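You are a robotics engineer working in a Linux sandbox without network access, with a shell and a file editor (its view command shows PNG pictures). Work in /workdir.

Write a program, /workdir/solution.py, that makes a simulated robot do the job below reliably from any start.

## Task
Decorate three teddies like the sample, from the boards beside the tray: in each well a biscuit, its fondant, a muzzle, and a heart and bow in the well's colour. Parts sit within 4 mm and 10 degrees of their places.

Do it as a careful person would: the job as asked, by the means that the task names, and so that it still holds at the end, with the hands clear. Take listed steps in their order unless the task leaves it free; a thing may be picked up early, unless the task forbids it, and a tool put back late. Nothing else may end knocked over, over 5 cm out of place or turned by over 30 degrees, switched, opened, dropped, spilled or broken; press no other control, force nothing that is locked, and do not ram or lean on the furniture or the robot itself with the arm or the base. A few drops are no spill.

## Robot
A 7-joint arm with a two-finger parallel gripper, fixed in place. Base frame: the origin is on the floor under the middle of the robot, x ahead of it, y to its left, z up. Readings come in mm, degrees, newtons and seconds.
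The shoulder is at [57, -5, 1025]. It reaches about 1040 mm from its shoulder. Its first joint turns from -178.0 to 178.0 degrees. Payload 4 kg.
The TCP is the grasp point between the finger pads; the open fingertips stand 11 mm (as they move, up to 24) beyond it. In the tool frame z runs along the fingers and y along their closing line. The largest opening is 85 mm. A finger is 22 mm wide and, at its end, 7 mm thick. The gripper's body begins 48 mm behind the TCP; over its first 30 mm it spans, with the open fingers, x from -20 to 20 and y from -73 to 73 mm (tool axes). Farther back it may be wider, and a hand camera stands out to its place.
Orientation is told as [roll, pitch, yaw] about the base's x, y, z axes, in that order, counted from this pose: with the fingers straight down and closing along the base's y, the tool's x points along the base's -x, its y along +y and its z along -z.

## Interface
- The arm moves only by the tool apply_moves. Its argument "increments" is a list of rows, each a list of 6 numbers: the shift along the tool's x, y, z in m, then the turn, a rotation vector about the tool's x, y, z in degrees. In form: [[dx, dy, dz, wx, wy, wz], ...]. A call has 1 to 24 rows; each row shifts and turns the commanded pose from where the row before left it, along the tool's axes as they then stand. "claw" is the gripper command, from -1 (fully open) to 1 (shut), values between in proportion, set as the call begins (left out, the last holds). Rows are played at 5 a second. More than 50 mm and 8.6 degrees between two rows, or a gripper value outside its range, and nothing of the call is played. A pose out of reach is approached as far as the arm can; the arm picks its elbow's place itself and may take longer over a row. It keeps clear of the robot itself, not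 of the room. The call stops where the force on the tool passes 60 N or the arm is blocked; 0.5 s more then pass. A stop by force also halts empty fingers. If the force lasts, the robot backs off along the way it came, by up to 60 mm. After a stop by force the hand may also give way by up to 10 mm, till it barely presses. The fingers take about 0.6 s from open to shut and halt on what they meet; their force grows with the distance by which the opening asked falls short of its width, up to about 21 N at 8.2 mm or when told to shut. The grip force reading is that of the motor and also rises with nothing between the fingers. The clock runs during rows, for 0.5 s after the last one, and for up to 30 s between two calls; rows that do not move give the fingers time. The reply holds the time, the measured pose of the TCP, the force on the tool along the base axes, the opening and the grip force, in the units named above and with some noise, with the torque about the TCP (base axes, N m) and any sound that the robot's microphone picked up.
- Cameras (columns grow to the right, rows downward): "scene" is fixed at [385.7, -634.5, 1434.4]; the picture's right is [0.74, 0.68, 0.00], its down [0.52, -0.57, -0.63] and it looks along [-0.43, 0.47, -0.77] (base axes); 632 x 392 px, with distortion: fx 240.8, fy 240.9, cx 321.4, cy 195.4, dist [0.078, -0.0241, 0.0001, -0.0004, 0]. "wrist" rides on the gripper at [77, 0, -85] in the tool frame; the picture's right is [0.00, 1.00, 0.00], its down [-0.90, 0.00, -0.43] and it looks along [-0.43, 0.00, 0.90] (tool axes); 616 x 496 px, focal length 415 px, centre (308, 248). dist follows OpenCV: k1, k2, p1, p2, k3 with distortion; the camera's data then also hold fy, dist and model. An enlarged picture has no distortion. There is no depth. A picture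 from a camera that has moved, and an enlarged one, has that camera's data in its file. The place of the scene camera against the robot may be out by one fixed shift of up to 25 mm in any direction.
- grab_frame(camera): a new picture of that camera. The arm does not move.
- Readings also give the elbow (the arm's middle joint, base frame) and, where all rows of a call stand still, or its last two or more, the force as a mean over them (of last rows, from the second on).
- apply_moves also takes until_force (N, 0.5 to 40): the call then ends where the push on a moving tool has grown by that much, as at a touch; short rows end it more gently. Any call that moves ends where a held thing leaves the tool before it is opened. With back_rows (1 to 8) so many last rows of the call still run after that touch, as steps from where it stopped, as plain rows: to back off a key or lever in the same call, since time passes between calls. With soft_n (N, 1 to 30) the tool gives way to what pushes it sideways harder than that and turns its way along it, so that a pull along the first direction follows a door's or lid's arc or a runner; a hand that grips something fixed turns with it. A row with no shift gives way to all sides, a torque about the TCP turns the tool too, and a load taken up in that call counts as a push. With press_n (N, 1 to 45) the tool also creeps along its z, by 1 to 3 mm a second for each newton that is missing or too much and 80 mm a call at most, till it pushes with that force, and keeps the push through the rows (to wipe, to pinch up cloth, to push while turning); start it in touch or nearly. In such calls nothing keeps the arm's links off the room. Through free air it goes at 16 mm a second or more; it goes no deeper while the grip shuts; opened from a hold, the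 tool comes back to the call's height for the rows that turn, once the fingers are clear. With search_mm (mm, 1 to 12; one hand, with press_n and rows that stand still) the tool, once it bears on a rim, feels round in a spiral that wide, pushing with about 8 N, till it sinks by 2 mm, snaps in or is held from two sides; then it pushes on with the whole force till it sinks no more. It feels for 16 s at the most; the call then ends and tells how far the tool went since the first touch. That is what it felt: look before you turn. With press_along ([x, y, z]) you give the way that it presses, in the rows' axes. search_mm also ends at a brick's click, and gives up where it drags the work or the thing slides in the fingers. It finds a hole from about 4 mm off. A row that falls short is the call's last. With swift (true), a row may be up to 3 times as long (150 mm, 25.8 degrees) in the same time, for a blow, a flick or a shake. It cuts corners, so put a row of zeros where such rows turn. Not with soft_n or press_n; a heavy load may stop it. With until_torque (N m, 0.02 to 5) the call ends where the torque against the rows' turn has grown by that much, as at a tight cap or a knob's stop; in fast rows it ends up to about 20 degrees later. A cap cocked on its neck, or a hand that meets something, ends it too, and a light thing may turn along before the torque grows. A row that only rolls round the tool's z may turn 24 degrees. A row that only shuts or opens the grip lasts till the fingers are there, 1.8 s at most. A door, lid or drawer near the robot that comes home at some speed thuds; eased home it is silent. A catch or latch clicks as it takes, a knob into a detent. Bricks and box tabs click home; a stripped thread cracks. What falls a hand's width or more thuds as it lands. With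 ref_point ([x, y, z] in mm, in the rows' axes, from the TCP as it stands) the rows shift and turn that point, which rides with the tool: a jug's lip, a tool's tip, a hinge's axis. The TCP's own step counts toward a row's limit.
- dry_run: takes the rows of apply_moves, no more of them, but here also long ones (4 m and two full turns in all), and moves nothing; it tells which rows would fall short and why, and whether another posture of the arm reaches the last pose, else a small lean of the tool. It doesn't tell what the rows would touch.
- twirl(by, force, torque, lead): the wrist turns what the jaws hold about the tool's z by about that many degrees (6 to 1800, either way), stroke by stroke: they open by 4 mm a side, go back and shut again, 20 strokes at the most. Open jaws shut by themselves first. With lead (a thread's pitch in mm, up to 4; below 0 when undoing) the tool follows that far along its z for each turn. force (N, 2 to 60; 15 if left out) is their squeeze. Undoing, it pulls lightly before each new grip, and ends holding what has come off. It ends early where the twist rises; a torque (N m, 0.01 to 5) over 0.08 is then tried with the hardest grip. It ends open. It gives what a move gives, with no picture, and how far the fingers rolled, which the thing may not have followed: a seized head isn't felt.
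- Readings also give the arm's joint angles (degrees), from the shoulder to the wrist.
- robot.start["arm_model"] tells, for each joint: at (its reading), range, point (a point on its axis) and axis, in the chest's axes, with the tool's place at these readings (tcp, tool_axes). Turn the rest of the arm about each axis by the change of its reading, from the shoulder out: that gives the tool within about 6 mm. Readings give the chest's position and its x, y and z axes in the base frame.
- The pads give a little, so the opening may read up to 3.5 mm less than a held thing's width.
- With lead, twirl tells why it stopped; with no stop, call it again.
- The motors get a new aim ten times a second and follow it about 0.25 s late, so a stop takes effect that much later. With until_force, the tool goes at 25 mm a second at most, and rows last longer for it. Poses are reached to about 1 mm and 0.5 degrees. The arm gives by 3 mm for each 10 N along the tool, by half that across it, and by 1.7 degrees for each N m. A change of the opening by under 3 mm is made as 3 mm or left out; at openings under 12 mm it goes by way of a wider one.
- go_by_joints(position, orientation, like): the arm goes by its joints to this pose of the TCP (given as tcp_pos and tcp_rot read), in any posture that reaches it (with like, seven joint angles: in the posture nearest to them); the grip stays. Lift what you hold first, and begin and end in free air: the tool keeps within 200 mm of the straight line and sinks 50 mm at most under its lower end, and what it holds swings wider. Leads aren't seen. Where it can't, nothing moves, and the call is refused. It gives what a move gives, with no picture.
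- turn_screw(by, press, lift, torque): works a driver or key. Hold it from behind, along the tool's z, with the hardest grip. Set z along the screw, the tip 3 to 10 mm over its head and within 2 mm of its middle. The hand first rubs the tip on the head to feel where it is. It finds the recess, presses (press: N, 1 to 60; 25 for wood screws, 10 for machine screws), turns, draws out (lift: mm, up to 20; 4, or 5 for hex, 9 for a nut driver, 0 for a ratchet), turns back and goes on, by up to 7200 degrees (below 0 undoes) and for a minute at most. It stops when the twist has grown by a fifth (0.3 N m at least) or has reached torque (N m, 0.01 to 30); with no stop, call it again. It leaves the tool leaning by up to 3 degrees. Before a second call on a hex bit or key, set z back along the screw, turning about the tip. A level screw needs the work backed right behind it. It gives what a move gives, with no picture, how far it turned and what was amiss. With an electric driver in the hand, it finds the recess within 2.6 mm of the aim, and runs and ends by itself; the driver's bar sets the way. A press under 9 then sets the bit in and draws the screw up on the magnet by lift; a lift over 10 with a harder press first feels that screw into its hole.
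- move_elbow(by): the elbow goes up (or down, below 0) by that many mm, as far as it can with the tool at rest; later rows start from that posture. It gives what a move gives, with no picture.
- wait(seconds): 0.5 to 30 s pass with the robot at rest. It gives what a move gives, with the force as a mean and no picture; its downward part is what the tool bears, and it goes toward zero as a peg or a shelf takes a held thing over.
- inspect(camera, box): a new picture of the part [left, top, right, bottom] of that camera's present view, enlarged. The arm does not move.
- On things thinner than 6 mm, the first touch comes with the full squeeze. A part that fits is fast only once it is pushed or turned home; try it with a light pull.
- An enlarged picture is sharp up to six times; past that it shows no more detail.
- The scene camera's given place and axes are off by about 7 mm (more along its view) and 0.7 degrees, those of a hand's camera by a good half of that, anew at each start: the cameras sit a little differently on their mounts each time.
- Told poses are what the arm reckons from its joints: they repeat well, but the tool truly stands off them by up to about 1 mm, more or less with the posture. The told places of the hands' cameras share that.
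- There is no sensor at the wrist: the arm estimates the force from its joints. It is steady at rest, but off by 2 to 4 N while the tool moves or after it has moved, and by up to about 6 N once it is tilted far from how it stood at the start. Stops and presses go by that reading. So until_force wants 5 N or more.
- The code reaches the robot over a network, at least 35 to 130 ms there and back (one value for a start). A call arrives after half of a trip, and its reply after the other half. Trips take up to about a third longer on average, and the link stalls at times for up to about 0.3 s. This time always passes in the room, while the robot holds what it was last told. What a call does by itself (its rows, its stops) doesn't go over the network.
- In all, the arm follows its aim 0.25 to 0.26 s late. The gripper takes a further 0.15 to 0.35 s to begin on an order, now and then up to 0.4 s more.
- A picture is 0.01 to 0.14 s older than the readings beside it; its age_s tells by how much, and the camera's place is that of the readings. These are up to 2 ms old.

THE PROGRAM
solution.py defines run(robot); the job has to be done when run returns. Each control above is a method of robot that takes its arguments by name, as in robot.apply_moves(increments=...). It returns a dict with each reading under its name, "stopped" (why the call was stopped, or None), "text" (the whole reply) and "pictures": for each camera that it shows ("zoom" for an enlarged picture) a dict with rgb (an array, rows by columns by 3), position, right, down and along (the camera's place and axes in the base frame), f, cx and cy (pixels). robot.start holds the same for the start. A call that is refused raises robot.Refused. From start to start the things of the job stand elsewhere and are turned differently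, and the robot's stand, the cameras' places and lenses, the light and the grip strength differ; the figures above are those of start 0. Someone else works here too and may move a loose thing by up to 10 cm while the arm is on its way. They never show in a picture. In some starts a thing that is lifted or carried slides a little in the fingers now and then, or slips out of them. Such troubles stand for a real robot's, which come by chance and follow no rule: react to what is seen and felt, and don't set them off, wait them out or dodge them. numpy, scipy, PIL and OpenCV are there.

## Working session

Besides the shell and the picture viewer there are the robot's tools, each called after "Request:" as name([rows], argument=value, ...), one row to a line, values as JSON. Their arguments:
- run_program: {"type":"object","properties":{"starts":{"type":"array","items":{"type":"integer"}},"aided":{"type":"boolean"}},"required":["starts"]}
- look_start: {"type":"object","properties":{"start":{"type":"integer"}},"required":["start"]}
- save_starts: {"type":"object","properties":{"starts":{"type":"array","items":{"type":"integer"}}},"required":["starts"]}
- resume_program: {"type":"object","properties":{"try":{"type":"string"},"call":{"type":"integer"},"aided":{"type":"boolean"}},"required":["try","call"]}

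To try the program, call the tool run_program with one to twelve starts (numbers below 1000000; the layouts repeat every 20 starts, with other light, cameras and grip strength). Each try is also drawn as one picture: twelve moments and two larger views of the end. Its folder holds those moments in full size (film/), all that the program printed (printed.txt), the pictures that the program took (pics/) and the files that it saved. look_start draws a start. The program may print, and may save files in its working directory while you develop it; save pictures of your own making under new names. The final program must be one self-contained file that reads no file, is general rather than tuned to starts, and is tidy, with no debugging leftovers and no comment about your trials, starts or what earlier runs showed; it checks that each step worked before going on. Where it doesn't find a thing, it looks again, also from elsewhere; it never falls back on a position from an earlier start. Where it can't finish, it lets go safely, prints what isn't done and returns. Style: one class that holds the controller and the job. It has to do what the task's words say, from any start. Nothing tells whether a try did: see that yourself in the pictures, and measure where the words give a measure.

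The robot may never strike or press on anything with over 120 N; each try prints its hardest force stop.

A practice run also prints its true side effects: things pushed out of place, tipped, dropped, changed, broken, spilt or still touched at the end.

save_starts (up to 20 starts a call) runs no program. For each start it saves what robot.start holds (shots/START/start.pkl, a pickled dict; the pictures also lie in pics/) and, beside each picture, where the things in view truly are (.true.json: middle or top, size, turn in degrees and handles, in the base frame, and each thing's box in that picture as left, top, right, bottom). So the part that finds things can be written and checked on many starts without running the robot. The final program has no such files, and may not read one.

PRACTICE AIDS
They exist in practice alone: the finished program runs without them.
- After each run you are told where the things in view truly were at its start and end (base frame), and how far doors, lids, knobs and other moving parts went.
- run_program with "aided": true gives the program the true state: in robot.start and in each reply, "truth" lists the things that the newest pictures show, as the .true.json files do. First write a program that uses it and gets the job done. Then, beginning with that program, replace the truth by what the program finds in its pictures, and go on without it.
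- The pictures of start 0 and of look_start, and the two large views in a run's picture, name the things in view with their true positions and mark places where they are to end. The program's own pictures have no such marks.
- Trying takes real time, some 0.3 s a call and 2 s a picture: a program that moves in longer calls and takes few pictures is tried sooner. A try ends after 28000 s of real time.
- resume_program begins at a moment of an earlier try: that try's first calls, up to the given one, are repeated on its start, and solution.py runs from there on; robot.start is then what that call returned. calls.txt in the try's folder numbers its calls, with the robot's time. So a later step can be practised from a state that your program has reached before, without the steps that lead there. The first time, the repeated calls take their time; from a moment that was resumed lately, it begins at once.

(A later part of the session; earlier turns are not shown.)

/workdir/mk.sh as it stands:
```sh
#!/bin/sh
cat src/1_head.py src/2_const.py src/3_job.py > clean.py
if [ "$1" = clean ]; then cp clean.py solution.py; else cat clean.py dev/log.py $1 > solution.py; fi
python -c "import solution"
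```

```bash
cd /workdir && ./mk.sh clean && rm -rf src_v4 && cp -r src src_v4 && python dev/digest.py runs/028_* | cut -c1-420; grep -n -B6 -A3 'force\|60 N' runs/028_start124/log.txt | cut -c1-190 | head -30
```

```text
== runs/028_start117
1 fondant: S x g1/6.0 x g2/6.0 D =0.7/0(5,t5) p51(5,t5) g3/4.3 =2.5/0(5,t5) p57(5,t5) g0/3.2 =0.5/0(5,t5) p63(5,t5) g3/3.9 =1.5/-1(5,t5) p69(5,t5) g3/4.3 =1.7/0(5,t5) p75(5,t5) g3/4.4 =1.1/0(5,t5) p81(5,t5) g3/3.9 =0.8/0(5,t5) p87(5,t5) g3/4.3 =0.7/0(5,t5) p93(5,t5) g3/4.1 =0.4/-1(5,t5) !FAIL
2 fondant: p99(5,t5) g3/4.3 D p102(8,t3) =0.5/0(5,t5) p108(5,t5) g2/4.5 =1.3/0(5,t5) p114(5,t5) g2/4.3 =1.1/-1(5,t5) p120(5,t5) g2/4.6 =2.0/-3(5,t5) p126(5,t5) g2/4.3 =0.5/-1(5,t5) p132(5,t5) g2/3.9 =0.8/-1(5,t5) p138(5,t5) g2/4.3 =0.8/-1(5,t5) p144(5,t5) g2/4.0 =1.4/0(5,t5) p150(5,t5) g0/3.2 x p153(5,t5) g2/4.0 =0.4/0(5,t4) p159(5,t4) g2/4.3 =1.3/0(5,t4) !FAIL
1 fondant: p165(3,t3) g0/2.0 x p168(5,t4) g2/4.4 =0.9/0(5,t6) p174(5,t6) g3/4.5 =0.9/0(5,t6) p180(5,t6) g3/4.5 =0.7/0(5,t6) p186(5,t6) g3/4.2 =0.3/0(5,t6) p192(5,t6) g3/4.0 =0.6/0(5,t6) p198(5,t6) g3/4.3 =0.5/0(5,t6) p204(5,t6) g3/4.2 =0.2/0(5,t6) p210(5,t6) g3/4.4 =0.4/0(5,t6) p216(5,t6) g3/4.2 S x p219(5,t6) g0/3.1 x p222(5,t6) g5/3.8 x !FAIL
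2 fondant: p225(5,t6) g0/2.1 x p228(5,t6) g5/3.2 x p231(4,t6) g3/5.2 x p234(4,t6) DRAG T x !tray20.6 p239(4,t6) =0.7/1
2 muzzle: D p248(-3,t90)edge g0/-1.0 DRAG T x p250(-2,t90)edge g0/0.7 DRAG T x p252(-2,t90)edge g0/1.7 T x p254(-2,t90)edge g1/1.8 x p256(-3,t90)edge g2/8.0 T x p258(-3,t90)edge DRAG T x p261(-1,t29) g17/4.5 =1.6/0
0 muzzle: D p271(0,t180)down g9/3.1 U2 p277(-5,t0) =1.1/0
0 heart: ?p281() D p288(0,t0) g0/-2.6 DRAG x p291(0,t0) g2/-2.6 DRAG x p294(0,t0) g0/-3.8 DRAG T x p297(0,t0) g9/3.9 =1.3/0
2 heart: D p307(0,t180)down g3/4.4 S p312(0,t0) =1.3/-1
0 bow: D p323(0,t0) g5/2.3 S x p327(0,t0) g5/-0.9 DRAG T x p330(-5,t22)~t18 g3/3.1 =0.8/2
1 fondant: ?p343(6,t0) p358(-1,t13) g2/3.9 =0.5/0
1 muzzle: D p367(-2,t90)edge g2/2.6 x !tray2.0 p369(-2,t90)edge g1/3.3 U1 p375(-5,t0) =0.1/0
1 heart: D p385(0,t0) g6/4.0 =0.8/0
1 bow: D p395(0,t15)~t0 g0/-3.3 DRAG T x p399(0,t28)~t0 g0/-3.8 DRAG T x p402(0,t0) g0/-5.1 DRAG T x p405(0,t0) g1/-0.7 DRAG T x p408(0,t0) g0/3.1 =1.1/1
== runs/028_start122
1 fondant: S D p39(-5,t9) g0/2.4 x p42(-5,t9) g5/3.2 x p45(-5,t9) g2/3.2 =1.0/0
2 fondant: D p53(5,t5) g2/3.9 =0.6/0
2 muzzle: D p63(0,t0) g11/0.0 DRAG T x p66(0,t0) g11/4.9 =1.6/0
1 muzzle: D p76(0,t0) g5/4.2 =0.4/0
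0 heart: ?p85(7,t0) D p93(0,t0)~t17 g7/-0.6 DRAG T x p96(0,t0) g7/1.1 DRAG T x p99(0,t0) =0.4/0
2 heart: D p109(0,t180)down g1/4.0 U2 p115(-5,t0) S p120(9,t0) g0/3.8 =0.6/-1
1 bow: D p140(0,t0) g3/0.1 DRAG T x p143(0,t0) =0.9/0
2 bow: D p154(0,t0) g5/3.1 =0.3/0
== runs/028_start124
0 biscuit: !reach [101.4, 307.9, 9 !reach [101.8, 308.3, 9 !reach [101.8, 308.3, 9 !reach [101.8, 308.3, 9 !reach [96.3, 355.1, 93 !reach [96.2, 354.8, 93 !reach [96.2, 354.7, 93 !reach [96.2, 354.7, 93 =0.4/0
1 fondant: D p57(6,t0) g0/2.0 !stopped in row 1: the  x !tray2.9 p60(4,t3) g3/2.8 S x !tray4.3 p63(4,t3) g1/1.5 DRAG T x !tray21.2 p68(4,t3) g0/2.0 x !tray3.3 p71(4,t3) g3/2.8 =0.6/0
2 fondant: ?p75(6,t0) D p80(0,t0) g3/0.2 DRAG T x p83(0,t0) g3/1.8 x p86(0,t0) g3/1.4 DRAG T x p89(0,t0) g1/0.8 DRAG T x p92(0,t0) g3/1.1 DRAG T x p95(0,t0) g1/1.7 =0.8/0
1 muzzle: D p110(0,t0) g11/2.0 =0.6/0
0 muzzle: D p120(0,t0) g15/2.2 =0.3/0
0 heart: ?p130() ?p137() ?p138() D p145(0,t0) g7/0.8 DRAG T x p148(-5,t20) g5/4.1 =0.3/0
1 heart: D !reopen1mu p163(-1,t22) g0/2.2 x p166(0,t14)~t0 g4/-2.1 DRAG T x p169(0,t0) g0/-5.1 DRAG T x p172(0,t0) g5/4.6 =0.5/-1
1 bow: D p192(0,t0) g5/4.0 =0.8/0
2 bow: D p202(0,t0) g1/-4.3 DRAG T x p205(0,t0) g3/-1.5 DRAG T x p208(0,t0) =0.4/0
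== runs/028_start125
1 fondant: D p39(0,t0) g2/1.2 DRAG T x p42(0,t0) g1/1.1 DRAG T x p45(0,t0) g0/2.2 =0.6/0
2 fondant: g5/5.2 D p53(0,t0) g2/0.2 DRAG !reach [799.2, 119.6, 8 !reach [797.6, 118.3, 8 !reach [796.6, 118.6, 8 !reach [794.9, 118.2, 8 T x p56(0,t0) g3/-0.7 DRAG T x p59(0,t0) g1/2.2 =0.4/0
1 muzzle: D p73(-2,t90)edge g2/4.0 U1 p79(-5,t0) =0.8/0
0 muzzle: D p89(-5,t0) g17/3.6 =0.6/0
0 heart: D p99(9,t0) g0/3.8 =1.3/-1
1 heart: D p114(0,t180)down g9/0.7 DRAG T x p117(0,t180)down g1/4.8 U2 p123(-5,t0) g0/3.7 =0.4/0
1 bow: D p138(9,t0) g3/4.0 =1.1/-5
2 bow: D p148(0,t0) g1/0.3 DRAG T x ?p150(0,t0) p151(0,t0)edge g0/-1.2 DRAG x ?p153(0,t0) p154(0,t0)edge g0/-1.2 DRAG x ?p156(0,t0) p157(0,t0)edge g0/-1.2 DRAG x p159(0,t0)edge g1/-1.2 DRAG x p161(0,t0)edge g0/-2.5 DRAG x ?p163(0,t0) p164(0,t0)edge g1/-1.9 DRAG x p166(0,t0)edge g0/-1.6 DRAG x ?p168(0,t0) !tray1.9 p169(0,t0)edge g0/-1.3 DRAG x p171(0,t0)edge g1/-1.2 DRAG x ?p173(0,t0) !tray2.4 p174(0,t0)edge g1/-1.2 D
2 bow: !tray2.6 p177(0,t0) g1/3.8 =1.5/0
83- 309 c195 p54 !! DROP (1, 'fondant')
84- 312 c197 p54 swing [  3.  17. -41.] [ 13.  15. -29.] 
85- 312 c198 p55 scan [411. 324.] [(711, 144), (408, 316)] true(407 317 z761-764 y-37 t0)
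86- 316 c202 p57   locate fondant (408.2 317.0 761.0 y-37.2 t0.0) m 0.97 dots 4
87- 316 c202 p57  measure fondant None (408.2 317.0 761.0 y-37.2 t0.0) true(407 317 z761-764 y-37 t0)  sh1.00
88- 316 c202 p57   choose 0 tilt 0 overlap 2.0 twist 10
89: 322 c206 p57 !! stop stopped in row 1: the force on the tool passed its limit at 60 N (the  [413.1, 322.6, 786.6] 36.0
90- 322 c206 p57   grip ask 35.5 w 36.0 F 0.1 overlap -0.5
91- 324 c208 p57 !!  pick failed fondant true(402 320 z759-766 y-35 t3)
92- 326 c210 p58 scan [413. 322.] [(711, 144), (403, 319)] true(402 320 z759-766 y-35 t3)
```

```bash
cd /workdir && ls && cat mk.sh && wc -l src/*.py && cat src/1_head.py src/2_const.py
```

```text
clean.py
dev
mk.sh
pics
runs
shots
solution.py
src
src_v1
src_v2
src_v3
src_v4
start0
summ.py
summ2.py
#!/bin/sh
cat src/1_head.py src/2_const.py src/3_job.py > clean.py
if [ "$1" = clean ]; then cp clean.py solution.py; else cat clean.py dev/log.py $1 > solution.py; fi
python -c "import solution"
   87 src/1_head.py
  232 src/2_const.py
  923 src/3_job.py
 1242 total
"""Decorates the three teddies in the tray like the sample.

The hand camera is calibrated on the tray, then every part is found by its outline and colour,
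measured from two sides, carried to its well, set down and checked.  Units: mm, degrees, newtons.
A pose is a 4 x 4 matrix.  A part's frame lies in the middle of its underside, with y towards
the teddy's head; the tray's frame lies on the floor of its wells.
"""
import itertools
from collections import Counter
from functools import partial
from types import SimpleNamespace

import cv2
import numpy as np
from scipy.optimize import least_squares
from scipy.spatial.transform import Rotation


def frame(at=(0, 0, 0), yaw=0.0, pitch=0.0, roll=0.0):
    pose = np.eye(4)
    pose[:3, :3] = Rotation.from_euler('xyz', [roll, pitch, yaw], degrees=True).as_matrix()
    pose[:3, 3] = at
    return pose


def nudge(change):
    """The pose for a shift and a rotation vector."""
    pose = frame(change[:3])
    pose[:3, :3] = Rotation.from_rotvec(change[3:], degrees=True).as_matrix()
    return pose


def change_between(first, second):
    """The shift and rotation vector that lead from one pose to another, in the first's axes."""
    step = np.linalg.inv(first) @ second
    return np.r_[step[:3, 3], Rotation.from_matrix(step[:3, :3]).as_rotvec(degrees=True)]


def apply(pose, points):
    return np.asarray(points, float) @ pose[:3, :3].T + pose[:3, 3]


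def raised(pose, by):
    return frame((0, 0, by)) @ pose


def wrap(angle, period=360.0):
    return (angle + period / 2) % period - period / 2


def yaw_of(pose):
    return np.degrees(np.arctan2(pose[1, 0], pose[0, 0]))


def tilt_of(pose):
    return np.degrees(np.arccos(np.clip(pose[2, 2], -1, 1)))


def gap(first, second):
    """The distance between two poses as seen from above."""
    return np.linalg.norm(first[:2, 3] - second[:2, 3])


def outline(half, spacing):
    """Evenly spaced points and outward normals of a mirrored shape, from its right half."""
    half = np.array(half, float)
    loop = np.vstack([half, half[-2::-1] * (-1, 1)])
    run = np.r_[0, np.cumsum(np.linalg.norm(np.diff(loop, axis=0), axis=1))]
    stations = np.linspace(0, run[-1], 2 * round(run[-1] / spacing / 2), endpoint=False)

    def at(s):
        return np.stack([np.interp(s % run[-1], run, loop[:, i]) for i in (0, 1)] + [0 * s], -1)

    normals = np.cross((0, 0, 1), at(stations + 0.7) - at(stations - 0.7))
    return at(stations), normals / np.linalg.norm(normals, axis=1, keepdims=True)


def sample(image, pixels):
    """Interpolated values of an image on a two-dimensional array of pixel positions."""
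    grid = (pixels - 0.5).astype(np.float32)
    return cv2.remap(image, grid, None, cv2.INTER_LINEAR, borderMode=cv2.BORDER_CONSTANT)


def altered(record, **changes):
    return SimpleNamespace(**{**vars(record), **changes})


# The tray: three coloured panels in a row, each with a teddy-shaped well.
WELLS = ('pink', 'purple', 'green')
PITCH = 86.0
PANEL = (78.0, 92.0)
WELL_OFFSET = 4.0
SLAB = (270.0, 100.0)
RIM_HEIGHT = 4.0
TABLE_HEIGHT = -5.0

# Each loose part lies on a peg of its board; the large pegs form a row behind the board's middle.
BOARD = (250.0, 190.0)
ROW_OFFSET = 52.0
PEG_HEIGHT = 7.0
LARGE_PEG = (22.0, 44.0)
SMALL_PEG = (9.0, 18.0)

# Colours as (log red/green, log blue/green), with the tray's white at zero.
COLOURS = {'pink': (0.53, 0.22), 'purple': (0.21, 0.44), 'green': (-0.35, -0.26),
           'yellow': (0.11, -0.75), 'golden': (0.25, -0.48), 'tan': (0.19, -0.24),
           'cream': (0.05, -0.10)}
SHADE_TINT = np.float32([0.06, -0.09, 0.0])

BISCUIT = [
    (0, 27.1), (3.7, 27), (6.6, 26.6), (9.3, 25.9), (10.7, 25.8), (12.6, 28.2), (13.9, 29.3),
    (15.4, 30), (16.4, 30.2), (18.6, 30), (20.4, 29), (21.5, 27.7), (22.4, 25.3), (22.5, 23.2),
    (22.2, 21.9), (20.7, 18.9), (20.7, 17.6), (21.2, 14.2), (21.2, 12.4), (20.9, 10.2),
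    (19.7, 6.2), (18.8, 4.2), (17, 1.1), (16.5, -0.1), (18.2, -2.9), (21.6, -7.3), (23.3, -8.9),
    (26.6, -10.4), (28.5, -12.3), (29.3, -13.9), (29.9, -16), (30, -18.3), (29.1, -22.1),
    (27.1, -25.3), (24.3, -27.9), (21.6, -29.3), (19.1, -29.9), (16.2, -30.1), (13.4, -29.8),
    (9.2, -28.8), (4.5, -29.9), (0, -30.2)]
FONDANT = [
    (0, 26.2), (4.9, 25.8), (9.5, 24.8), (11.1, 24.8), (12.1, 25.7), (13.5, 27.6), (14.4, 28.4),
    (15.8, 29), (16.8, 29.2), (18.5, 28.9), (19.7, 28.2), (20.5, 27.3), (21.4, 25.3),
    (21.6, 23.8), (21.2, 21.8), (19.7, 18.9), (20.2, 14.1), (20, 10.5), (18.7, 6.4), (17.4, 3.7),
    (16, 1.4), (15.6, -0.4), (16.4, -2.2), (21.2, -8.4), (22.6, -9.7), (25.9, -11.1),
    (27.9, -13.1), (29, -16.2), (29, -18.6), (28.4, -21.2), (27, -23.9), (24.7, -26.4),
    (21, -28.5), (18.4, -29.1), (16.3, -29.1), (14.3, -28.9), (10.6, -28), (9, -27.9),
    (4.8, -28.9), (0, -29.2)]
MUZZLE = [(7 * np.sin(a), 7 * np.cos(a)) for a in np.linspace(0, np.pi, 19)]
HEART = [
    (0, 5.5), (1.5, 7.2), (2.7, 8.1), (3.6, 8.5), (4.6, 8.6), (6.1, 8.5), (7.4, 7.9), (8.3, 7.2),
    (9.4, 5.2), (9.6, 4.1), (9.5, 2.3), (9.1, 1), (7.7, -1.4), (5.3, -4.3), (4.1, -5.5),
    (0.8, -8.4), (0, -8.7)]
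BOW = [
    (0, 3.2), (1.3, 2.9), (2.3, 2.3), (4.7, 3.9), (7, 4.9), (8.3, 5.2), (9.3, 5), (9.8, 4.6),
    (10.4, 3.2), (10.6, 1.6), (10.6, -1.6), (10.4, -3.2), (9.8, -4.6), (9.3, -5), (8.3, -5.2),
    (7, -4.9), (4.7, -3.9), (2.3, -2.3), (1.3, -2.9), (0, -3.2)]


TEDDY_GRIPS = [(0, -17.5), (90, 17), (90, -17), (52, 0), (-52, 0)]
EYES = [(-9.9, 16, 3.3), (9.9, 16, 3.3)]
FINGER_HALF_WIDTH = 11.0


def grip_across(points, turn, offset):
    """A grip on an outline: its frame (x along the closing line), width and contact points."""
    turned = apply(frame(yaw=-turn), points)
    strip = turned[abs(turned[:, 1] - offset) < FINGER_HALF_WIDTH]
    ends = strip[[strip[:, 0].argmin(), strip[:, 0].argmax()]]
    return SimpleNamespace(frame=frame(yaw=turn) @ frame((ends[:, 0].mean(), offset, 0)),
                           width=np.ptp(ends[:, 0]), contacts=apply(frame(yaw=turn), ends))


def part_type(name, half, colour, level, height, walls, period, depth, grips, dots=()):
    """A kind of part.  level: its underside's height in the well; walls: where its upright side
    begins and ends; period: the turn after which it looks the same; depth: how far the
    fingertips reach below it; grips: turns and offsets, the best first; dots: eyes or nose."""
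    large = len(half) > 30
    points, normals = outline(half, 1.5 if large else 0.8)
    return SimpleNamespace(name=name, points=points, normals=normals, colour=colour, level=level,
                           height=height, walls=walls, period=period, depth=depth, dots=dots,
                           large=large, flat=True, radius=np.linalg.norm(points, axis=1).max(),
                           grips=[grip_across(points, *grip) for grip in grips])


def shifted(*grips):
    return [(turn, offset + shift) for shift in (0, -6, 6) for turn, offset in grips]


PARTS = {part.name: part for part in (
    part_type('biscuit', BISCUIT, 'golden', 0, 6, (0.5, 5), 360, -1, [(0, 8)] + TEDDY_GRIPS),
    part_type('fondant', FONDANT, 'tan', 6, 3, (0.3, 2.5), 360, 3, [(0, 7.5)] + TEDDY_GRIPS, EYES),
    part_type('muzzle', MUZZLE, 'cream', 9, 5, (0.5, 3.5), 0, 0.7,
              shifted(*((turn, 0) for turn in (0, 30, -30, 60, -60, 90))), [(0, 0, 5)]),
    part_type('heart', HEART, None, 9, 4.5, (0.5, 3.5), 360, 1,
              shifted((0, 2), (90, 0), (40, 0), (-40, 0))),
    part_type('bow', BOW, None, 9, 4, (0.5, 3), 180, 1, shifted((0, 0), (90, 0))))}
DECORATIONS = [PARTS[name] for name in ('muzzle', 'heart', 'bow')]


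def on_edge(part):
    """A decoration that stands on its edge: seen from above it is a narrow bar."""
    end = part.grips[0].width / 2
    half = [(0, 2.3), (end - 0.6, 2.3), (end, 1.7), (end, -1.7), (end - 0.6, -2.3), (0, -2.3)]
    bar = part_type(part.name, half, part.colour, part.level, 8.5, (4, 7.5), 180, -0.5,
                    shifted((0, 0)))
    return altered(bar, flat=False)


ON_EDGE = {part.name: on_edge(part) for part in DECORATIONS}

# Parts without eyes or nose show by their shading which side is up: the heart all over, the bow
# on its knot.
PATCHES = {'heart': PARTS['heart'].points * 0.88, 'bow': PARTS['muzzle'].points * (0.33, 0.36, 0)}

# The hand: how far the fingertips stand beyond the TCP at each opening, and the camera's mount.
OPENINGS = (0.0, 12.3, 20.4, 30.3, 44.4, 55.2, 70.5, 85.2)
TIPS = (23.7, 24.0, 23.7, 23.3, 21.7, 19.8, 16.0, 10.7)
FULL_OPEN = 85.0
CAMERA = (77.0, 0.0, -85.0)
CAMERA_LEAN = 25.5
FINGER = [(x, y, z) for x in (-12, 12) for y, z in ((-0.7, 1), (8.5, 1), (-0.7, -40), (16, -40))]
LINKAGE = [(x, y, z) for x in (-19, 19) for y, z in ((3, -42), (24, -42), (3, -75), (45, -75))]
STILL = [np.zeros(6)]
SLACK = np.array([0.6, 0.6, 0.6, 0.25, 0.25, 0.25])
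DOWN = np.diag([-1.0, 1.0, -1.0, 1.0])

# The fingers close in one go from a little wider than a part to well under its width: a first
# touch with an opening just under the width comes far harder and dents sugar.
CLEARANCE = 8.0
SQUEEZE = 4.8
LEAST_OVERLAP = 1.0
DRAG = 25.0

# Turning a decoration over: the lean at each grip, the lean at which it is let go onto its edge
# and then onto its base, and the spot of the fingers that holds it (along x, back from the tips).
TURN_GRIP_LEAN = 67.0
TURN_LEANS = (-16.0, 17.0)
TURN_CONTACT = (-8.9, 2.4)

CARRY_HEIGHT = 21.0
SEATED = (2.7, 7.0)
ALLOWED = (3.5, 9.0)
ATTEMPTS = 12
ROUNDS = 3
MAP_REACH = 700
SCAN_HEIGHT = 290.0
ENOUGH_EDGES = 35
ROUNDED = 0.035

# The axes that a fit may change: a part lying flat, the tray, the tray and the camera's mount.
FLAT = (0, 1, 5)
TRAY = (0, 1, 3)
MOUNT = TRAY + (4, 5, 6, 7, 8, 9)

# Where to look for loose parts, in the tray's frame.
OVER_BOARDS = ((300, -10), (300, -140), (-300, -160), (-300, -45))
STATIONS = OVER_BOARDS + ((0, -40), (-300, 60), (300, 90), (440, -50), (130, -150), (-130, -150),
                     (-440, -70), (0, 110))


def tip_length(opening):
    return float(np.interp(opening, OPENINGS, TIPS))


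def tip_margin(wide, narrow):
    """The room to leave under the fingertips, which reach farther as they close."""
    return tip_length(narrow) - tip_length(wide) + 0.5


def tool_pose(reply):
    roll, pitch, yaw = reply['tcp_rot']
    return frame(reply['tcp_pos'], yaw, pitch, roll) @ DOWN


def rectangle(size):
    return np.array([(-1, -1, 0), (1, -1, 0), (1, 1, 0), (-1, 1, 0)]) * (*size, 0) / 2


def footprints(width, opening):
    """Points under both fingertips, in the tool's frame, on their way between two openings."""
    x, y = np.meshgrid(np.linspace(-1, 1, 9) * FINGER_HALF_WIDTH,
                       np.linspace(width / 2, opening / 2 + 7, 6))
    return np.dstack([np.r_[x, x], np.r_[y, -y], np.full((12, 9), tip_length(width))])


def grip_pose(pose, grip, depth, turn, lean):
    """The tool's pose for a grip on a part, leaning about the closing line."""
    tips = pose @ grip.frame @ frame((0, 0, -depth), turn, lean)
    return tips @ DOWN @ frame((0, 0, -tip_length(grip.width)))


def overlap(part, pose, grip, tool):
    """How far the fingertips reach down the part's sides."""
    tops = apply(np.linalg.inv(tool) @ pose, grip.contacts + (0, 0, part.height))
    return tip_length(grip.width) - tops[:, 2].max()


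def turned_like(part, pose, yaw):
    """Of the poses in which a symmetrical part looks the same, the one nearest to a yaw."""
    off = wrap(yaw - yaw_of(pose))
    return pose @ frame(yaw=off - wrap(off, part.period) if part.period else off)


def likeness(colours, name):
    return np.exp(-(np.linalg.norm(colours[..., :2] - COLOURS[name], axis=-1) / 0.14) ** 4)


def panel_edges():
    """Points on the panels' edges in the tray's frame, their normals and their panel's hue."""
    points, normals, hues = [], [], []
    for well, colour in enumerate(WELLS):
        for normal in np.array([(1, 0, 0), (-1, 0, 0), (0, 1, 0), (0, -1, 0)], float):
            for run in np.linspace(-0.85, 0.85, 15):
                side = (normal + run * np.cross((0, 0, 1), normal)) * (*PANEL, 0) / 2
                points.append(side + ((well - 1) * PITCH, 0, 0))
                normals.append(normal)
                hues.append(np.divide(COLOURS[colour], np.linalg.norm(COLOURS[colour])))
    return np.array(points), np.array(normals), np.array(hues)


def edge_field(colours, clear, step):
    """The direction of the edges in a top view, as doubled angles of up to unit length."""
    smooth = cv2.GaussianBlur(colours * np.float32([1, 1, 0.4]), (0, 0), 1.2)
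    dy, dx = np.gradient(smooth, step, axis=(0, 1))
    weight = cv2.erode(clear.astype(np.uint8), np.ones((5, 5))) / ((dx ** 2 + dy ** 2).sum(-1) + 6e-4)
    field = np.dstack([(dx ** 2 - dy ** 2).sum(-1), (2 * dx * dy).sum(-1)])
    return (field * weight[..., None]).astype(np.float32)


def stencils(part, yaw, step, half):
    """The turned part's body and the edge field of its outline, for matching in a top view."""
    def cells(points):
        return np.round(apply(frame(yaw=yaw), points)[:, :2] / step + half).astype(np.int32)

    body = cv2.fillPoly(np.zeros((2 * half + 1,) * 2, np.float32), [cells(part.points - part.normals)], 1)
    x, y, _ = apply(frame(yaw=yaw), part.normals).T
    rim = np.zeros(body.shape + (2,), np.float32)
    np.add.at(rim, tuple(cells(part.points).T[::-1]), np.c_[x ** 2 - y ** 2, 2 * x * y] / len(x))
    return body / body.sum(), rim
```

```bash
cd /workdir && sed -n 1,420p src/3_job.py
```

```text
class TeddyDecorator:
    """The arm's controller, the hand camera's model and the job."""

    def __init__(self, robot):
        self.robot = robot
        self.reading = robot.start
        self.aim = tool_pose(robot.start)
        self.opening = FULL_OPEN
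        self.slipped = False
        joints = np.array(robot.start['arm_model']['point'])
        self.shoulder = robot.start['chest position'] + np.r_[joints[0, :2], joints[1, 2]]
        self.arm_length = np.linalg.norm(joints[[3, 5]] - joints[[1, 3]], axis=1).sum()
        self.hand_length = np.linalg.norm(joints[5] - robot.start['arm_model']['tcp'])
        self.eye = np.eye(4)
        self.white = np.zeros(3, np.float32)
        self.tray = None
        self.layout = {}
        self.stock = {}
        self.pegs = []
        self.done = {}

    # ------------------------------------------------------------------ the job

    def run(self):
        try:
            self._find_tray()
            self._calibrate()
            self._survey()
            for _ in range(ROUNDS):
                self._decorate()
                for well in range(len(WELLS)):
                    self._inspect(well)
                if not self._missing():
                    break
        except (RuntimeError, self.robot.Refused) as error:
            print('Cannot go on:', error)
        self._withdraw()
        missing = self._missing()
        print('Not done: ' + ', '.join(missing) if missing else 'All three teddies are decorated.')

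    def _decorate(self):
        """Fills the open places, always the lowest layer first, and each twice at the most."""
        begun = Counter()
        while jobs := [(well, part) for part in PARTS.values() for well in self._well_order(part)
                       if self._is_due(well, part) and begun[well, part.name] < 2]:
            well, part = jobs[0]
            begun[well, part.name] += 1
            self._fill(well, part)

    def _missing(self):
        return [f'{name} in the {colour} well' for well, colour in enumerate(WELLS)
                for name in PARTS if (well, name) not in self.done]

    def _is_due(self, well, part):
        below = [(well, other.name) for other in PARTS.values() if other.level < part.level]
        return (well, part.name) not in self.done and all(key in self.done for key in below)

    def _well_order(self, part):
        """Farthest from the board first, so that nothing is carried over finished work."""
        poses = [pose for (name, _), known in self.stock.items() if name == part.name
                 for pose in known]
        return sorted(range(len(WELLS)),
                      key=lambda well: -sum(gap(pose, self._place(well, part)) for pose in poses))

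    def _place(self, well, part, share=0.5):
        """Where a part belongs by the well (share 0), by the layer below it (1), or in between."""
        middle = frame(((well - 1) * PITCH, WELL_OFFSET, 0))
        below = None if part.level == 0 else 'biscuit' if part.large else 'fondant'
        offset = change_between(middle, self.done.get((well, below), middle))
        layer = nudge(offset * (share, share, 0, 0, 0, share) + (0, 0, part.level, 0, 0, 0))
        return self.tray @ middle @ layer @ self.layout.get(part.name, np.eye(4))

    def _accept(self, well, seen, limits):
        """Notes a part as done if it lies flat and face up at its place, within the limits."""
        pose = turned_like(seen.part, seen.pose, yaw_of(self.tray))
        offsets = [change_between(self._place(well, seen.part, share), pose) for share in (0, 1)]
        good = seen.face_up and tilt_of(pose) < 1 and all(
            np.linalg.norm(offset[:3]) < limits[0] and abs(offset[5]) < limits[1]
            for offset in offsets)
        if good:
            self.done[well, seen.part.name] = np.linalg.inv(self.tray) @ pose
        return good

    def _fill(self, well, part):
        """Brings one part to its place, starting over wherever a check fails."""
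        colour = part.colour or WELLS[well]
        others = [other for other in range(len(WELLS)) if part.colour and other != well]
        last_seen, failed, deliveries = None, [], 0
        for _ in range(ATTEMPTS):
            seen = self._find(part, colour, last_seen)
            if seen is None or self._accept(well, seen, SEATED if deliveries < 3 else ALLOWED):
                return
            last_seen = seen.pose
            if any(self._is_due(other, part) and self._accept(other, seen, SEATED)
                   for other in others):
                continue
            place = partial(self._place, well, part) if seen.face_up else self._free_spot
            held = self._pick(seen, place(), failed)
            arrived = held and self._put(seen, place, *held)
            if arrived and seen.face_up:
                deliveries += 1
                seen = self._measure(part, colour, place(), 30)
                if seen is not None and self._accept(well, seen, SEATED):
                    return
            elif arrived:
                self._turn_over(part, TURN_LEANS if seen.part.flat else TURN_LEANS[1:])
            last_seen = self.aim
            if held and not part.large:
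                self._inspect(well)
                if not self._is_due(well, part):
                    break
        self._scan(last_seen[:3, 3], [(part, colour)])

    def _inspect(self, well):
        """Looks at a teddy once more and reopens the places that are no longer right."""
        fondant = PARTS['fondant']
        if (well, fondant.name) not in self.done:
            return
        for _ in range(3):
            views = [self._look(stand, FULL_OPEN)
                     for stand in self._stands(fondant, self._place(well, fondant))]
            if self._track_tray(views[-1]) < 1.5:
                break
        for part in [fondant] + DECORATIONS:
            last = self.done.pop((well, part.name), None)
            if last is not None:
                colour = part.colour or WELLS[well]
                seen = self._fit(views, part, colour, self.tray @ last, FLAT, (4, 2, 1.5))
                if not (self._is_due(well, part) and seen.match > 0.6
                        and self._accept(well, seen, ALLOWED)):
                    self.stock.setdefault((part.name, colour), []).append(self.tray @ last)

    def _withdraw(self):
        """Sets down what is still held, opens the hand and takes it clear of the work."""
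        if self._holding():
            self._lower(raised(self.aim, TABLE_HEIGHT - CARRY_HEIGHT))
            self._grip(self.reading['width'] + CLEARANCE)
        if self.tray is not None:
            self._move(raised(self.aim, max(0, self.tray[2, 3] + 200 - self.aim[2, 3])))
        self._grip(FULL_OPEN)

    # ------------------------------------------------------------------ picking and placing

    def _pick(self, seen, place, failed):
        """Grips and lifts a measured part, and gives the grip and the part's pose in the hand.
        Else it adds the grip to those that failed, or frees a part that is hemmed in."""
        part, pose = seen.part, seen.pose
        index, tool = self._choose_grip(part, pose, place, failed)
        grip = part.grips[index]
        hemmed_in = len(failed) > 2 or overlap(part, pose, grip, tool) < LEAST_OVERLAP + 0.5
        if hemmed_in and not self._is_on_peg(pose):
            self._drag(part, pose)
            failed.clear()
            return None
        self._reach_down(tool, grip, tool @ frame((0, 0, -25)), tool @ frame((0, 0, -9)))
        if overlap(part, pose, grip, tool_pose(self.reading)) > LEAST_OVERLAP:
            self._close_on(grip)
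            hold = np.linalg.inv(tool_pose(self.reading)) @ pose
            if self._holding():
                self._move(self._at_carry_height(self.aim, part, grip, hold), step=10)
            if self._holding():
                failed.clear()
                return grip, hold
            self._grip(grip.width + CLEARANCE)
        self._move(self.aim @ frame((0, 0, -30)))
        failed.append(index)
        return None

    def _drag(self, part, pose):
        """Draws a part towards open ground under a light press of the shut fingertips."""
        relief = self._relief(part, pose)
        rings = apply(pose, part.points + np.multiply.outer((0, 5), part.normals))

        def crowding(way):
            shifts = np.outer(np.linspace(0.2, 1, 5), DRAG * way[:3, 1])
            return sum(self._depths(relief, rings + shift).clip(0).mean() for shift in shifts)

        top = apply(pose, (0, 0, part.height)) + (0, 0, tip_length(0))
        way = min((frame(top, yaw) for yaw in range(0, 360, 15)), key=crowding)
        tool = min((way @ frame((0, 4, 0), turn) @ DOWN for turn in (0, 180)),
                   key=lambda tool: abs(self._twist(tool)))
        self._move(raised(tool, 30), opening=0)
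        self._move(raised(tool, 6), step=15)
        if self._lower(raised(tool, -6), step=1):
            self._move(raised(self.aim, -1))
            self._play(self._rows(frame(DRAG * way[:3, 1]) @ self.aim, 3, False), until_force=8)
        self._move(raised(self.aim, 30), step=15)

    def _reach_down(self, tool, grip, high, low):
        """Brings the open fingers by way of two poses to a grip, or as near as they get."""
        wide = grip.width + CLEARANCE
        self._move(high, opening=wide)
        self._move(low, step=15)
        if self._lower(tool):
            self._settle(raised(self.aim, tip_margin(wide, grip.width - SQUEEZE)))

    def _close_on(self, grip):
        self._grip(grip.width - SQUEEZE)
        self.slipped = False

    def _choose_grip(self, part, pose, place, failed):
        """The grip and the tool's pose that reach down the part's sides best, clear of all that
        is known to stand round it and its place, within the arm's reach and with little lean."""
        here, there = self._relief(part, pose), self._relief(part, place)
        if self._is_on_peg(pose):
            self.pegs = [peg for peg in self.pegs if gap(peg.pose, pose) > 10]
            self.pegs.append(SimpleNamespace(pose=pose, part=part, bare=True))
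            here[:] = 0
        choices = []
        for (index, grip), turn, lean in itertools.product(
                enumerate(part.grips), (-90, 90), range(-36, 37, 3)):
            tool = grip_pose(pose, grip, part.depth, turn, lean)
            margin = tip_margin(grip.width, grip.width - SQUEEZE)
            tool = raised(tool, max(0, self._rise_needed(here, tool, grip.width) + margin))
            end = place @ np.linalg.inv(pose) @ tool
            twist = max(abs(self._twist(tool)), abs(self._twist(end)))
            cost = (0.6 * bool(index) + 0.02 * index + 1.5 * failed.count(index)
                    + 0.03 * abs(lean) + 0.001 * twist + 0.2 * max(0, twist - 140)
                    + 0.1 * max(0, self._rise_needed(there, end, grip.width))
                    + self._overreach(raised(tool, 30)) - min(overlap(part, pose, grip, tool), 4))
            choices.append((cost, index, tool))
        return min(choices, key=lambda choice: choice[0])[1:]

    def _put(self, seen, place, grip, hold):
        """Carries the held part to the place that a function tells, and lets it go there.
        Tells whether it arrived."""
        part = seen.part
        for _ in range(3):
            tool = place() @ np.linalg.inv(hold)
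            self._move(self._at_carry_height(tool, part, grip, hold), step=25, careful=True)
            if not self._holding():
                return False
            view = self._look()
            held = apply(view.tool @ hold, part.points + 2 * part.normals)
            if self._track_tray(self._masked(view, held)) < 10:
                break
        tool = place() @ np.linalg.inv(self._seen_hold(view, seen, hold) if part.flat else hold)
        rise = self._rise_needed(self._relief(part, place()), tool, grip.width)
        self._set_down(raised(tool, max(0.5, rise + 1)), grip)
        return True

    def _set_down(self, tool, grip):
        self._move(raised(tool, 6), step=10, careful=True)
        if self._holding():
            self._lower(tool)
        self._grip(grip.width + CLEARANCE)
        self._move(raised(self.aim, 25), step=15)

    def _seen_hold(self, view, seen, hold):
        """The part's pose in the hand as a view shows it.  A part that has sunk in the fingers
        looks shifted towards the camera, so such a shift is put down to both."""
        play = 25 / seen.part.radius
        for reaches in ((4, 2, 1.5), (8, 4, 2, 1.5)):
            fit = self._fit([view], seen.part, seen.colour, view.tool @ hold, FLAT, reaches)
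            if fit.match > 0.6:
                change = change_between(view.tool @ hold, fit.pose)
                change[5] -= np.clip(change[5], -play, play)
                shown = hold @ nudge(change)
                sunk = np.clip(0.6 * (shown[0, 3] - hold[0, 3]), 0, 1.2)
                return frame((-sunk, 0, 1.4 * sunk)) @ shown
        return hold

    def _free_spot(self):
        """Bare table midway between the boards: before the tray, or behind it if there is no
        room in front."""
        pegs = [peg.pose[:3, 3] for peg in self.pegs if peg.part.large] or [self.tray[:3, 3]]
        x, y, _ = apply(np.linalg.inv(self.tray), np.mean(pegs, axis=0))
        return self.tray @ frame((x, -90 if y < 60 else 90, TABLE_HEIGHT), 90)

    def _turn_over(self, part, leans):
        """Tips the decoration on the free spot by a quarter turn for each lean.  It is held by
        the corners of the fingers, so that it is let go with hardly any fall."""
        grip, spot = part.grips[0], self._free_spot()
        relief = self._relief(part, spot)
        corner = frame((-TURN_CONTACT[0], 0, TURN_CONTACT[1] - tip_length(grip.width)))

        def hand(lean, clearance):
            tool = spot @ grip.frame @ frame(yaw=-90, pitch=lean) @ DOWN @ corner
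            return raised(tool, self._rise_needed(relief, tool, grip.width) + clearance)

        for lean in leans:
            self._move(raised(hand(TURN_GRIP_LEAN, 0), 45), opening=grip.width + CLEARANCE)
            self._reach_down(hand(TURN_GRIP_LEAN, 0.4), grip,
                             hand(TURN_GRIP_LEAN, 20), hand(TURN_GRIP_LEAN, 7))
            self._close_on(grip)
            self._move(raised(self.aim, 14), step=10)
            self._move(hand(lean, 14), careful=True)
            arrived = self._holding()
            self._set_down(hand(lean, 0.8), grip)
            if not arrived:
                return

    def _at_carry_height(self, tool, part, grip, hold):
        points = np.vstack([apply(hold, part.points), *footprints(grip.width, grip.width)])
        return raised(tool, self.tray[2, 3] + CARRY_HEIGHT - apply(tool, points)[:, 2].min())

    def _holding(self):
        return not self.slipped and self.reading['width'] - self.opening > 1.0

    def _is_on_tray(self, pose):
        return (abs(change_between(self.tray, pose)[:2]) < np.divide(SLAB, 2)).all()

    def _is_on_peg(self, pose):
        return abs(pose[2, 3] - self.tray[2, 3] - PEG_HEIGHT) < 0.01 and not self._is_on_tray(pose)

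    def _relief(self, part, pose):
        """A map of the heights of all that is known to stand on the table, in the tray's frame.
        Its ground is the table if the part lies that low, and else a board."""
        biscuit = PARTS['biscuit']
        rim = biscuit.points + 4 * biscuit.normals
        solids = [(0, self.tray, rectangle(SLAB))]
        solids += [(RIM_HEIGHT, self._place(well, biscuit), rim) for well in range(len(WELLS))]
        solids += [(PARTS[name].level + PARTS[name].height, self.tray @ done, PARTS[name].points)
                   for (_, name), done in self.done.items()]
        solids += [(PEG_HEIGHT, peg.pose, rectangle(LARGE_PEG if peg.part.large else SMALL_PEG))
                   for peg in self.pegs]
        solids += [(PEG_HEIGHT + peg.part.height, peg.pose, peg.part.points)
                   for peg in self.pegs if not peg.bare and gap(peg.pose, pose) > part.radius]
        for name in ('biscuit', 'fondant'):
            row = [peg.pose for peg in self.pegs if peg.part.name == name]
            if len(row) == len(WELLS):
                solids.append((0, np.mean(row, axis=0), rectangle(BOARD) - (0, ROW_OFFSET, 0)))
        lowest = apply(pose, part.points)[:, 2].min() - self.tray[2, 3]
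        ground = TABLE_HEIGHT if lowest < TABLE_HEIGHT / 2 else 0
        relief = np.full((2 * MAP_REACH,) * 2, ground, np.float32)
        for height, where, shape in sorted(solids, key=lambda solid: solid[0]):
            cells = apply(np.linalg.inv(self.tray) @ where, shape)[:, :2] + MAP_REACH
            cv2.fillPoly(relief, [np.round(cells).astype(np.int32)], height)
        return cv2.dilate(relief, np.ones((3, 3)))

    def _depths(self, relief, points):
        """How far each of a grid of points lies below the relief."""
        points = apply(np.linalg.inv(self.tray), points)
        return sample(relief, points[..., :2] + MAP_REACH + 0.5) - points[..., 2]

    def _rise_needed(self, relief, tool, width):
        """How much higher the tool has to be for the fingertips to clear the relief."""
        return self._depths(relief, apply(tool, footprints(width, width + CLEARANCE))).max()

    # ------------------------------------------------------------------ finding the tray

    def _find_tray(self):
        """Sweeps the hand camera round the robot until it shows the tray."""
        height = self.aim[2, 3]
        for bearing in (35, 10, 60, -15, 85, -40, -65):
            self._swing(frame(yaw=bearing) @ frame((560, 0, height), 180, CAMERA_LEAN) @ DOWN)
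            if self._spot_tray(self._look()):
                return
        raise RuntimeError('the tray is nowhere to be seen')

    def _calibrate(self):
        """Finds the camera's true mount from views of the tray, and the tray's height by touch."""
        def stand(x, turn, height):
            return self.tray @ frame((x, 0, height), turn - 90) @ DOWN

        for _ in range(3):
            self.eye = np.eye(4)
            self._look_for_tray()
            views = [self._look(stand(*place), FULL_OPEN) for place in (
                (0, -90, 90), (0, 90, 90), (0, 0, 90), (-PITCH, 0, 60), (PITCH, 0, 60))]
            fit = self._fit_tray(views, self.tray, MOUNT, (16, 12, 8, 5, 3, 2))
            if fit.match < 0.75:
                continue
            self.tray = fit.pose
            floor = self._touch(self.tray @ frame((0, -8, 0), -90) @ DOWN)
            if floor is None:
                continue
            self.eye = np.linalg.inv(views[2].mount) @ raised(views[2].mount @ self.eye,
                                                              floor - self.tray[2, 3])
            self.tray[2, 3] = floor
            fit = self._fit_tray(views, self.tray, MOUNT, (3, 2, 1.5))
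            self.tray = fit.pose
            if fit.match > 0.75 and self._track_tray(self._look(stand(0, 0, 90), FULL_OPEN)) < 2:
                strips = apply(self.tray, [[(x * PITCH / 2, y, 0) for y in range(-40, 41, 4)]
                                           for x in (-1, 1)])
                pixels = [sample(view.colour, self._project(view, strips)) for view in views[:3]]
                self.white = np.median(np.reshape(pixels, (-1, 3)), axis=0)
                return
        raise RuntimeError('the camera cannot be calibrated on the tray')

    def _touch(self, spot):
        """The height of the surface near a spot, felt with the fingertips."""
        self._move(raised(spot, 70), opening=10)
        self._move(raised(spot, tip_length(10) + 18), step=15)
        self._lower(raised(spot, tip_length(10) - 20), step=1)
        touch = self.reading
        self._move(raised(spot, 90), step=20)
        return touch['tcp_pos'][2] - tip_length(touch['width']) if touch['stopped'] else None

    def _look_for_tray(self, level=None):
        """Finds the tray again from above, near where it last was."""
        last = self.tray
        for x, y in ((0, -25), (0, -110), (0, 60), (-110, -25), (110, -25)):
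            if self._spot_tray(self._look_down(apply(last, (x, y, 0))), level):
                return
        raise RuntimeError('the tray is lost')

    def _track_tray(self, view):
        """Updates the tray's pose from a close view.  Gives how far it has moved."""
        last = self.tray
        fit = self._fit_tray([view], last, TRAY, (3, 1.5))
        if fit.match > 0.7 and fit.edges > ENOUGH_EDGES:
            self.tray = fit.pose
        elif fit.match <= 0.7 and fit.edges > 15 and not self._spot_tray(view, last[2, 3]):
            self._look_for_tray(last[2, 3])
            return np.inf
        return gap(last, self.tray) + abs(wrap(yaw_of(last) - yaw_of(self.tray)))

    def _spot_tray(self, view, level=None):
        """Searches a view for the row of panels, at any height unless one is given."""
        top = view.mount[2, 3]
        levels = top - np.geomspace(180, 640, 10) if level is None else [level]
        tray = self._match_tray(view, levels, range(0, 360, 12), 6)
        if level is None:
            levels = top - (top - tray[2, 3]) * np.linspace(0.9, 1.1, 7)
        tray = self._match_tray(view, levels, yaw_of(tray) + np.arange(-8, 9, 2), 3)
        fit = self._fit_tray([view], tray, TRAY + (2,) * (level is None), (6, 3, 2, 1.5))
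        found = fit.match > 0.7 and fit.edges > ENOUGH_EDGES
        if found:
            self.tray = fit.pose
```

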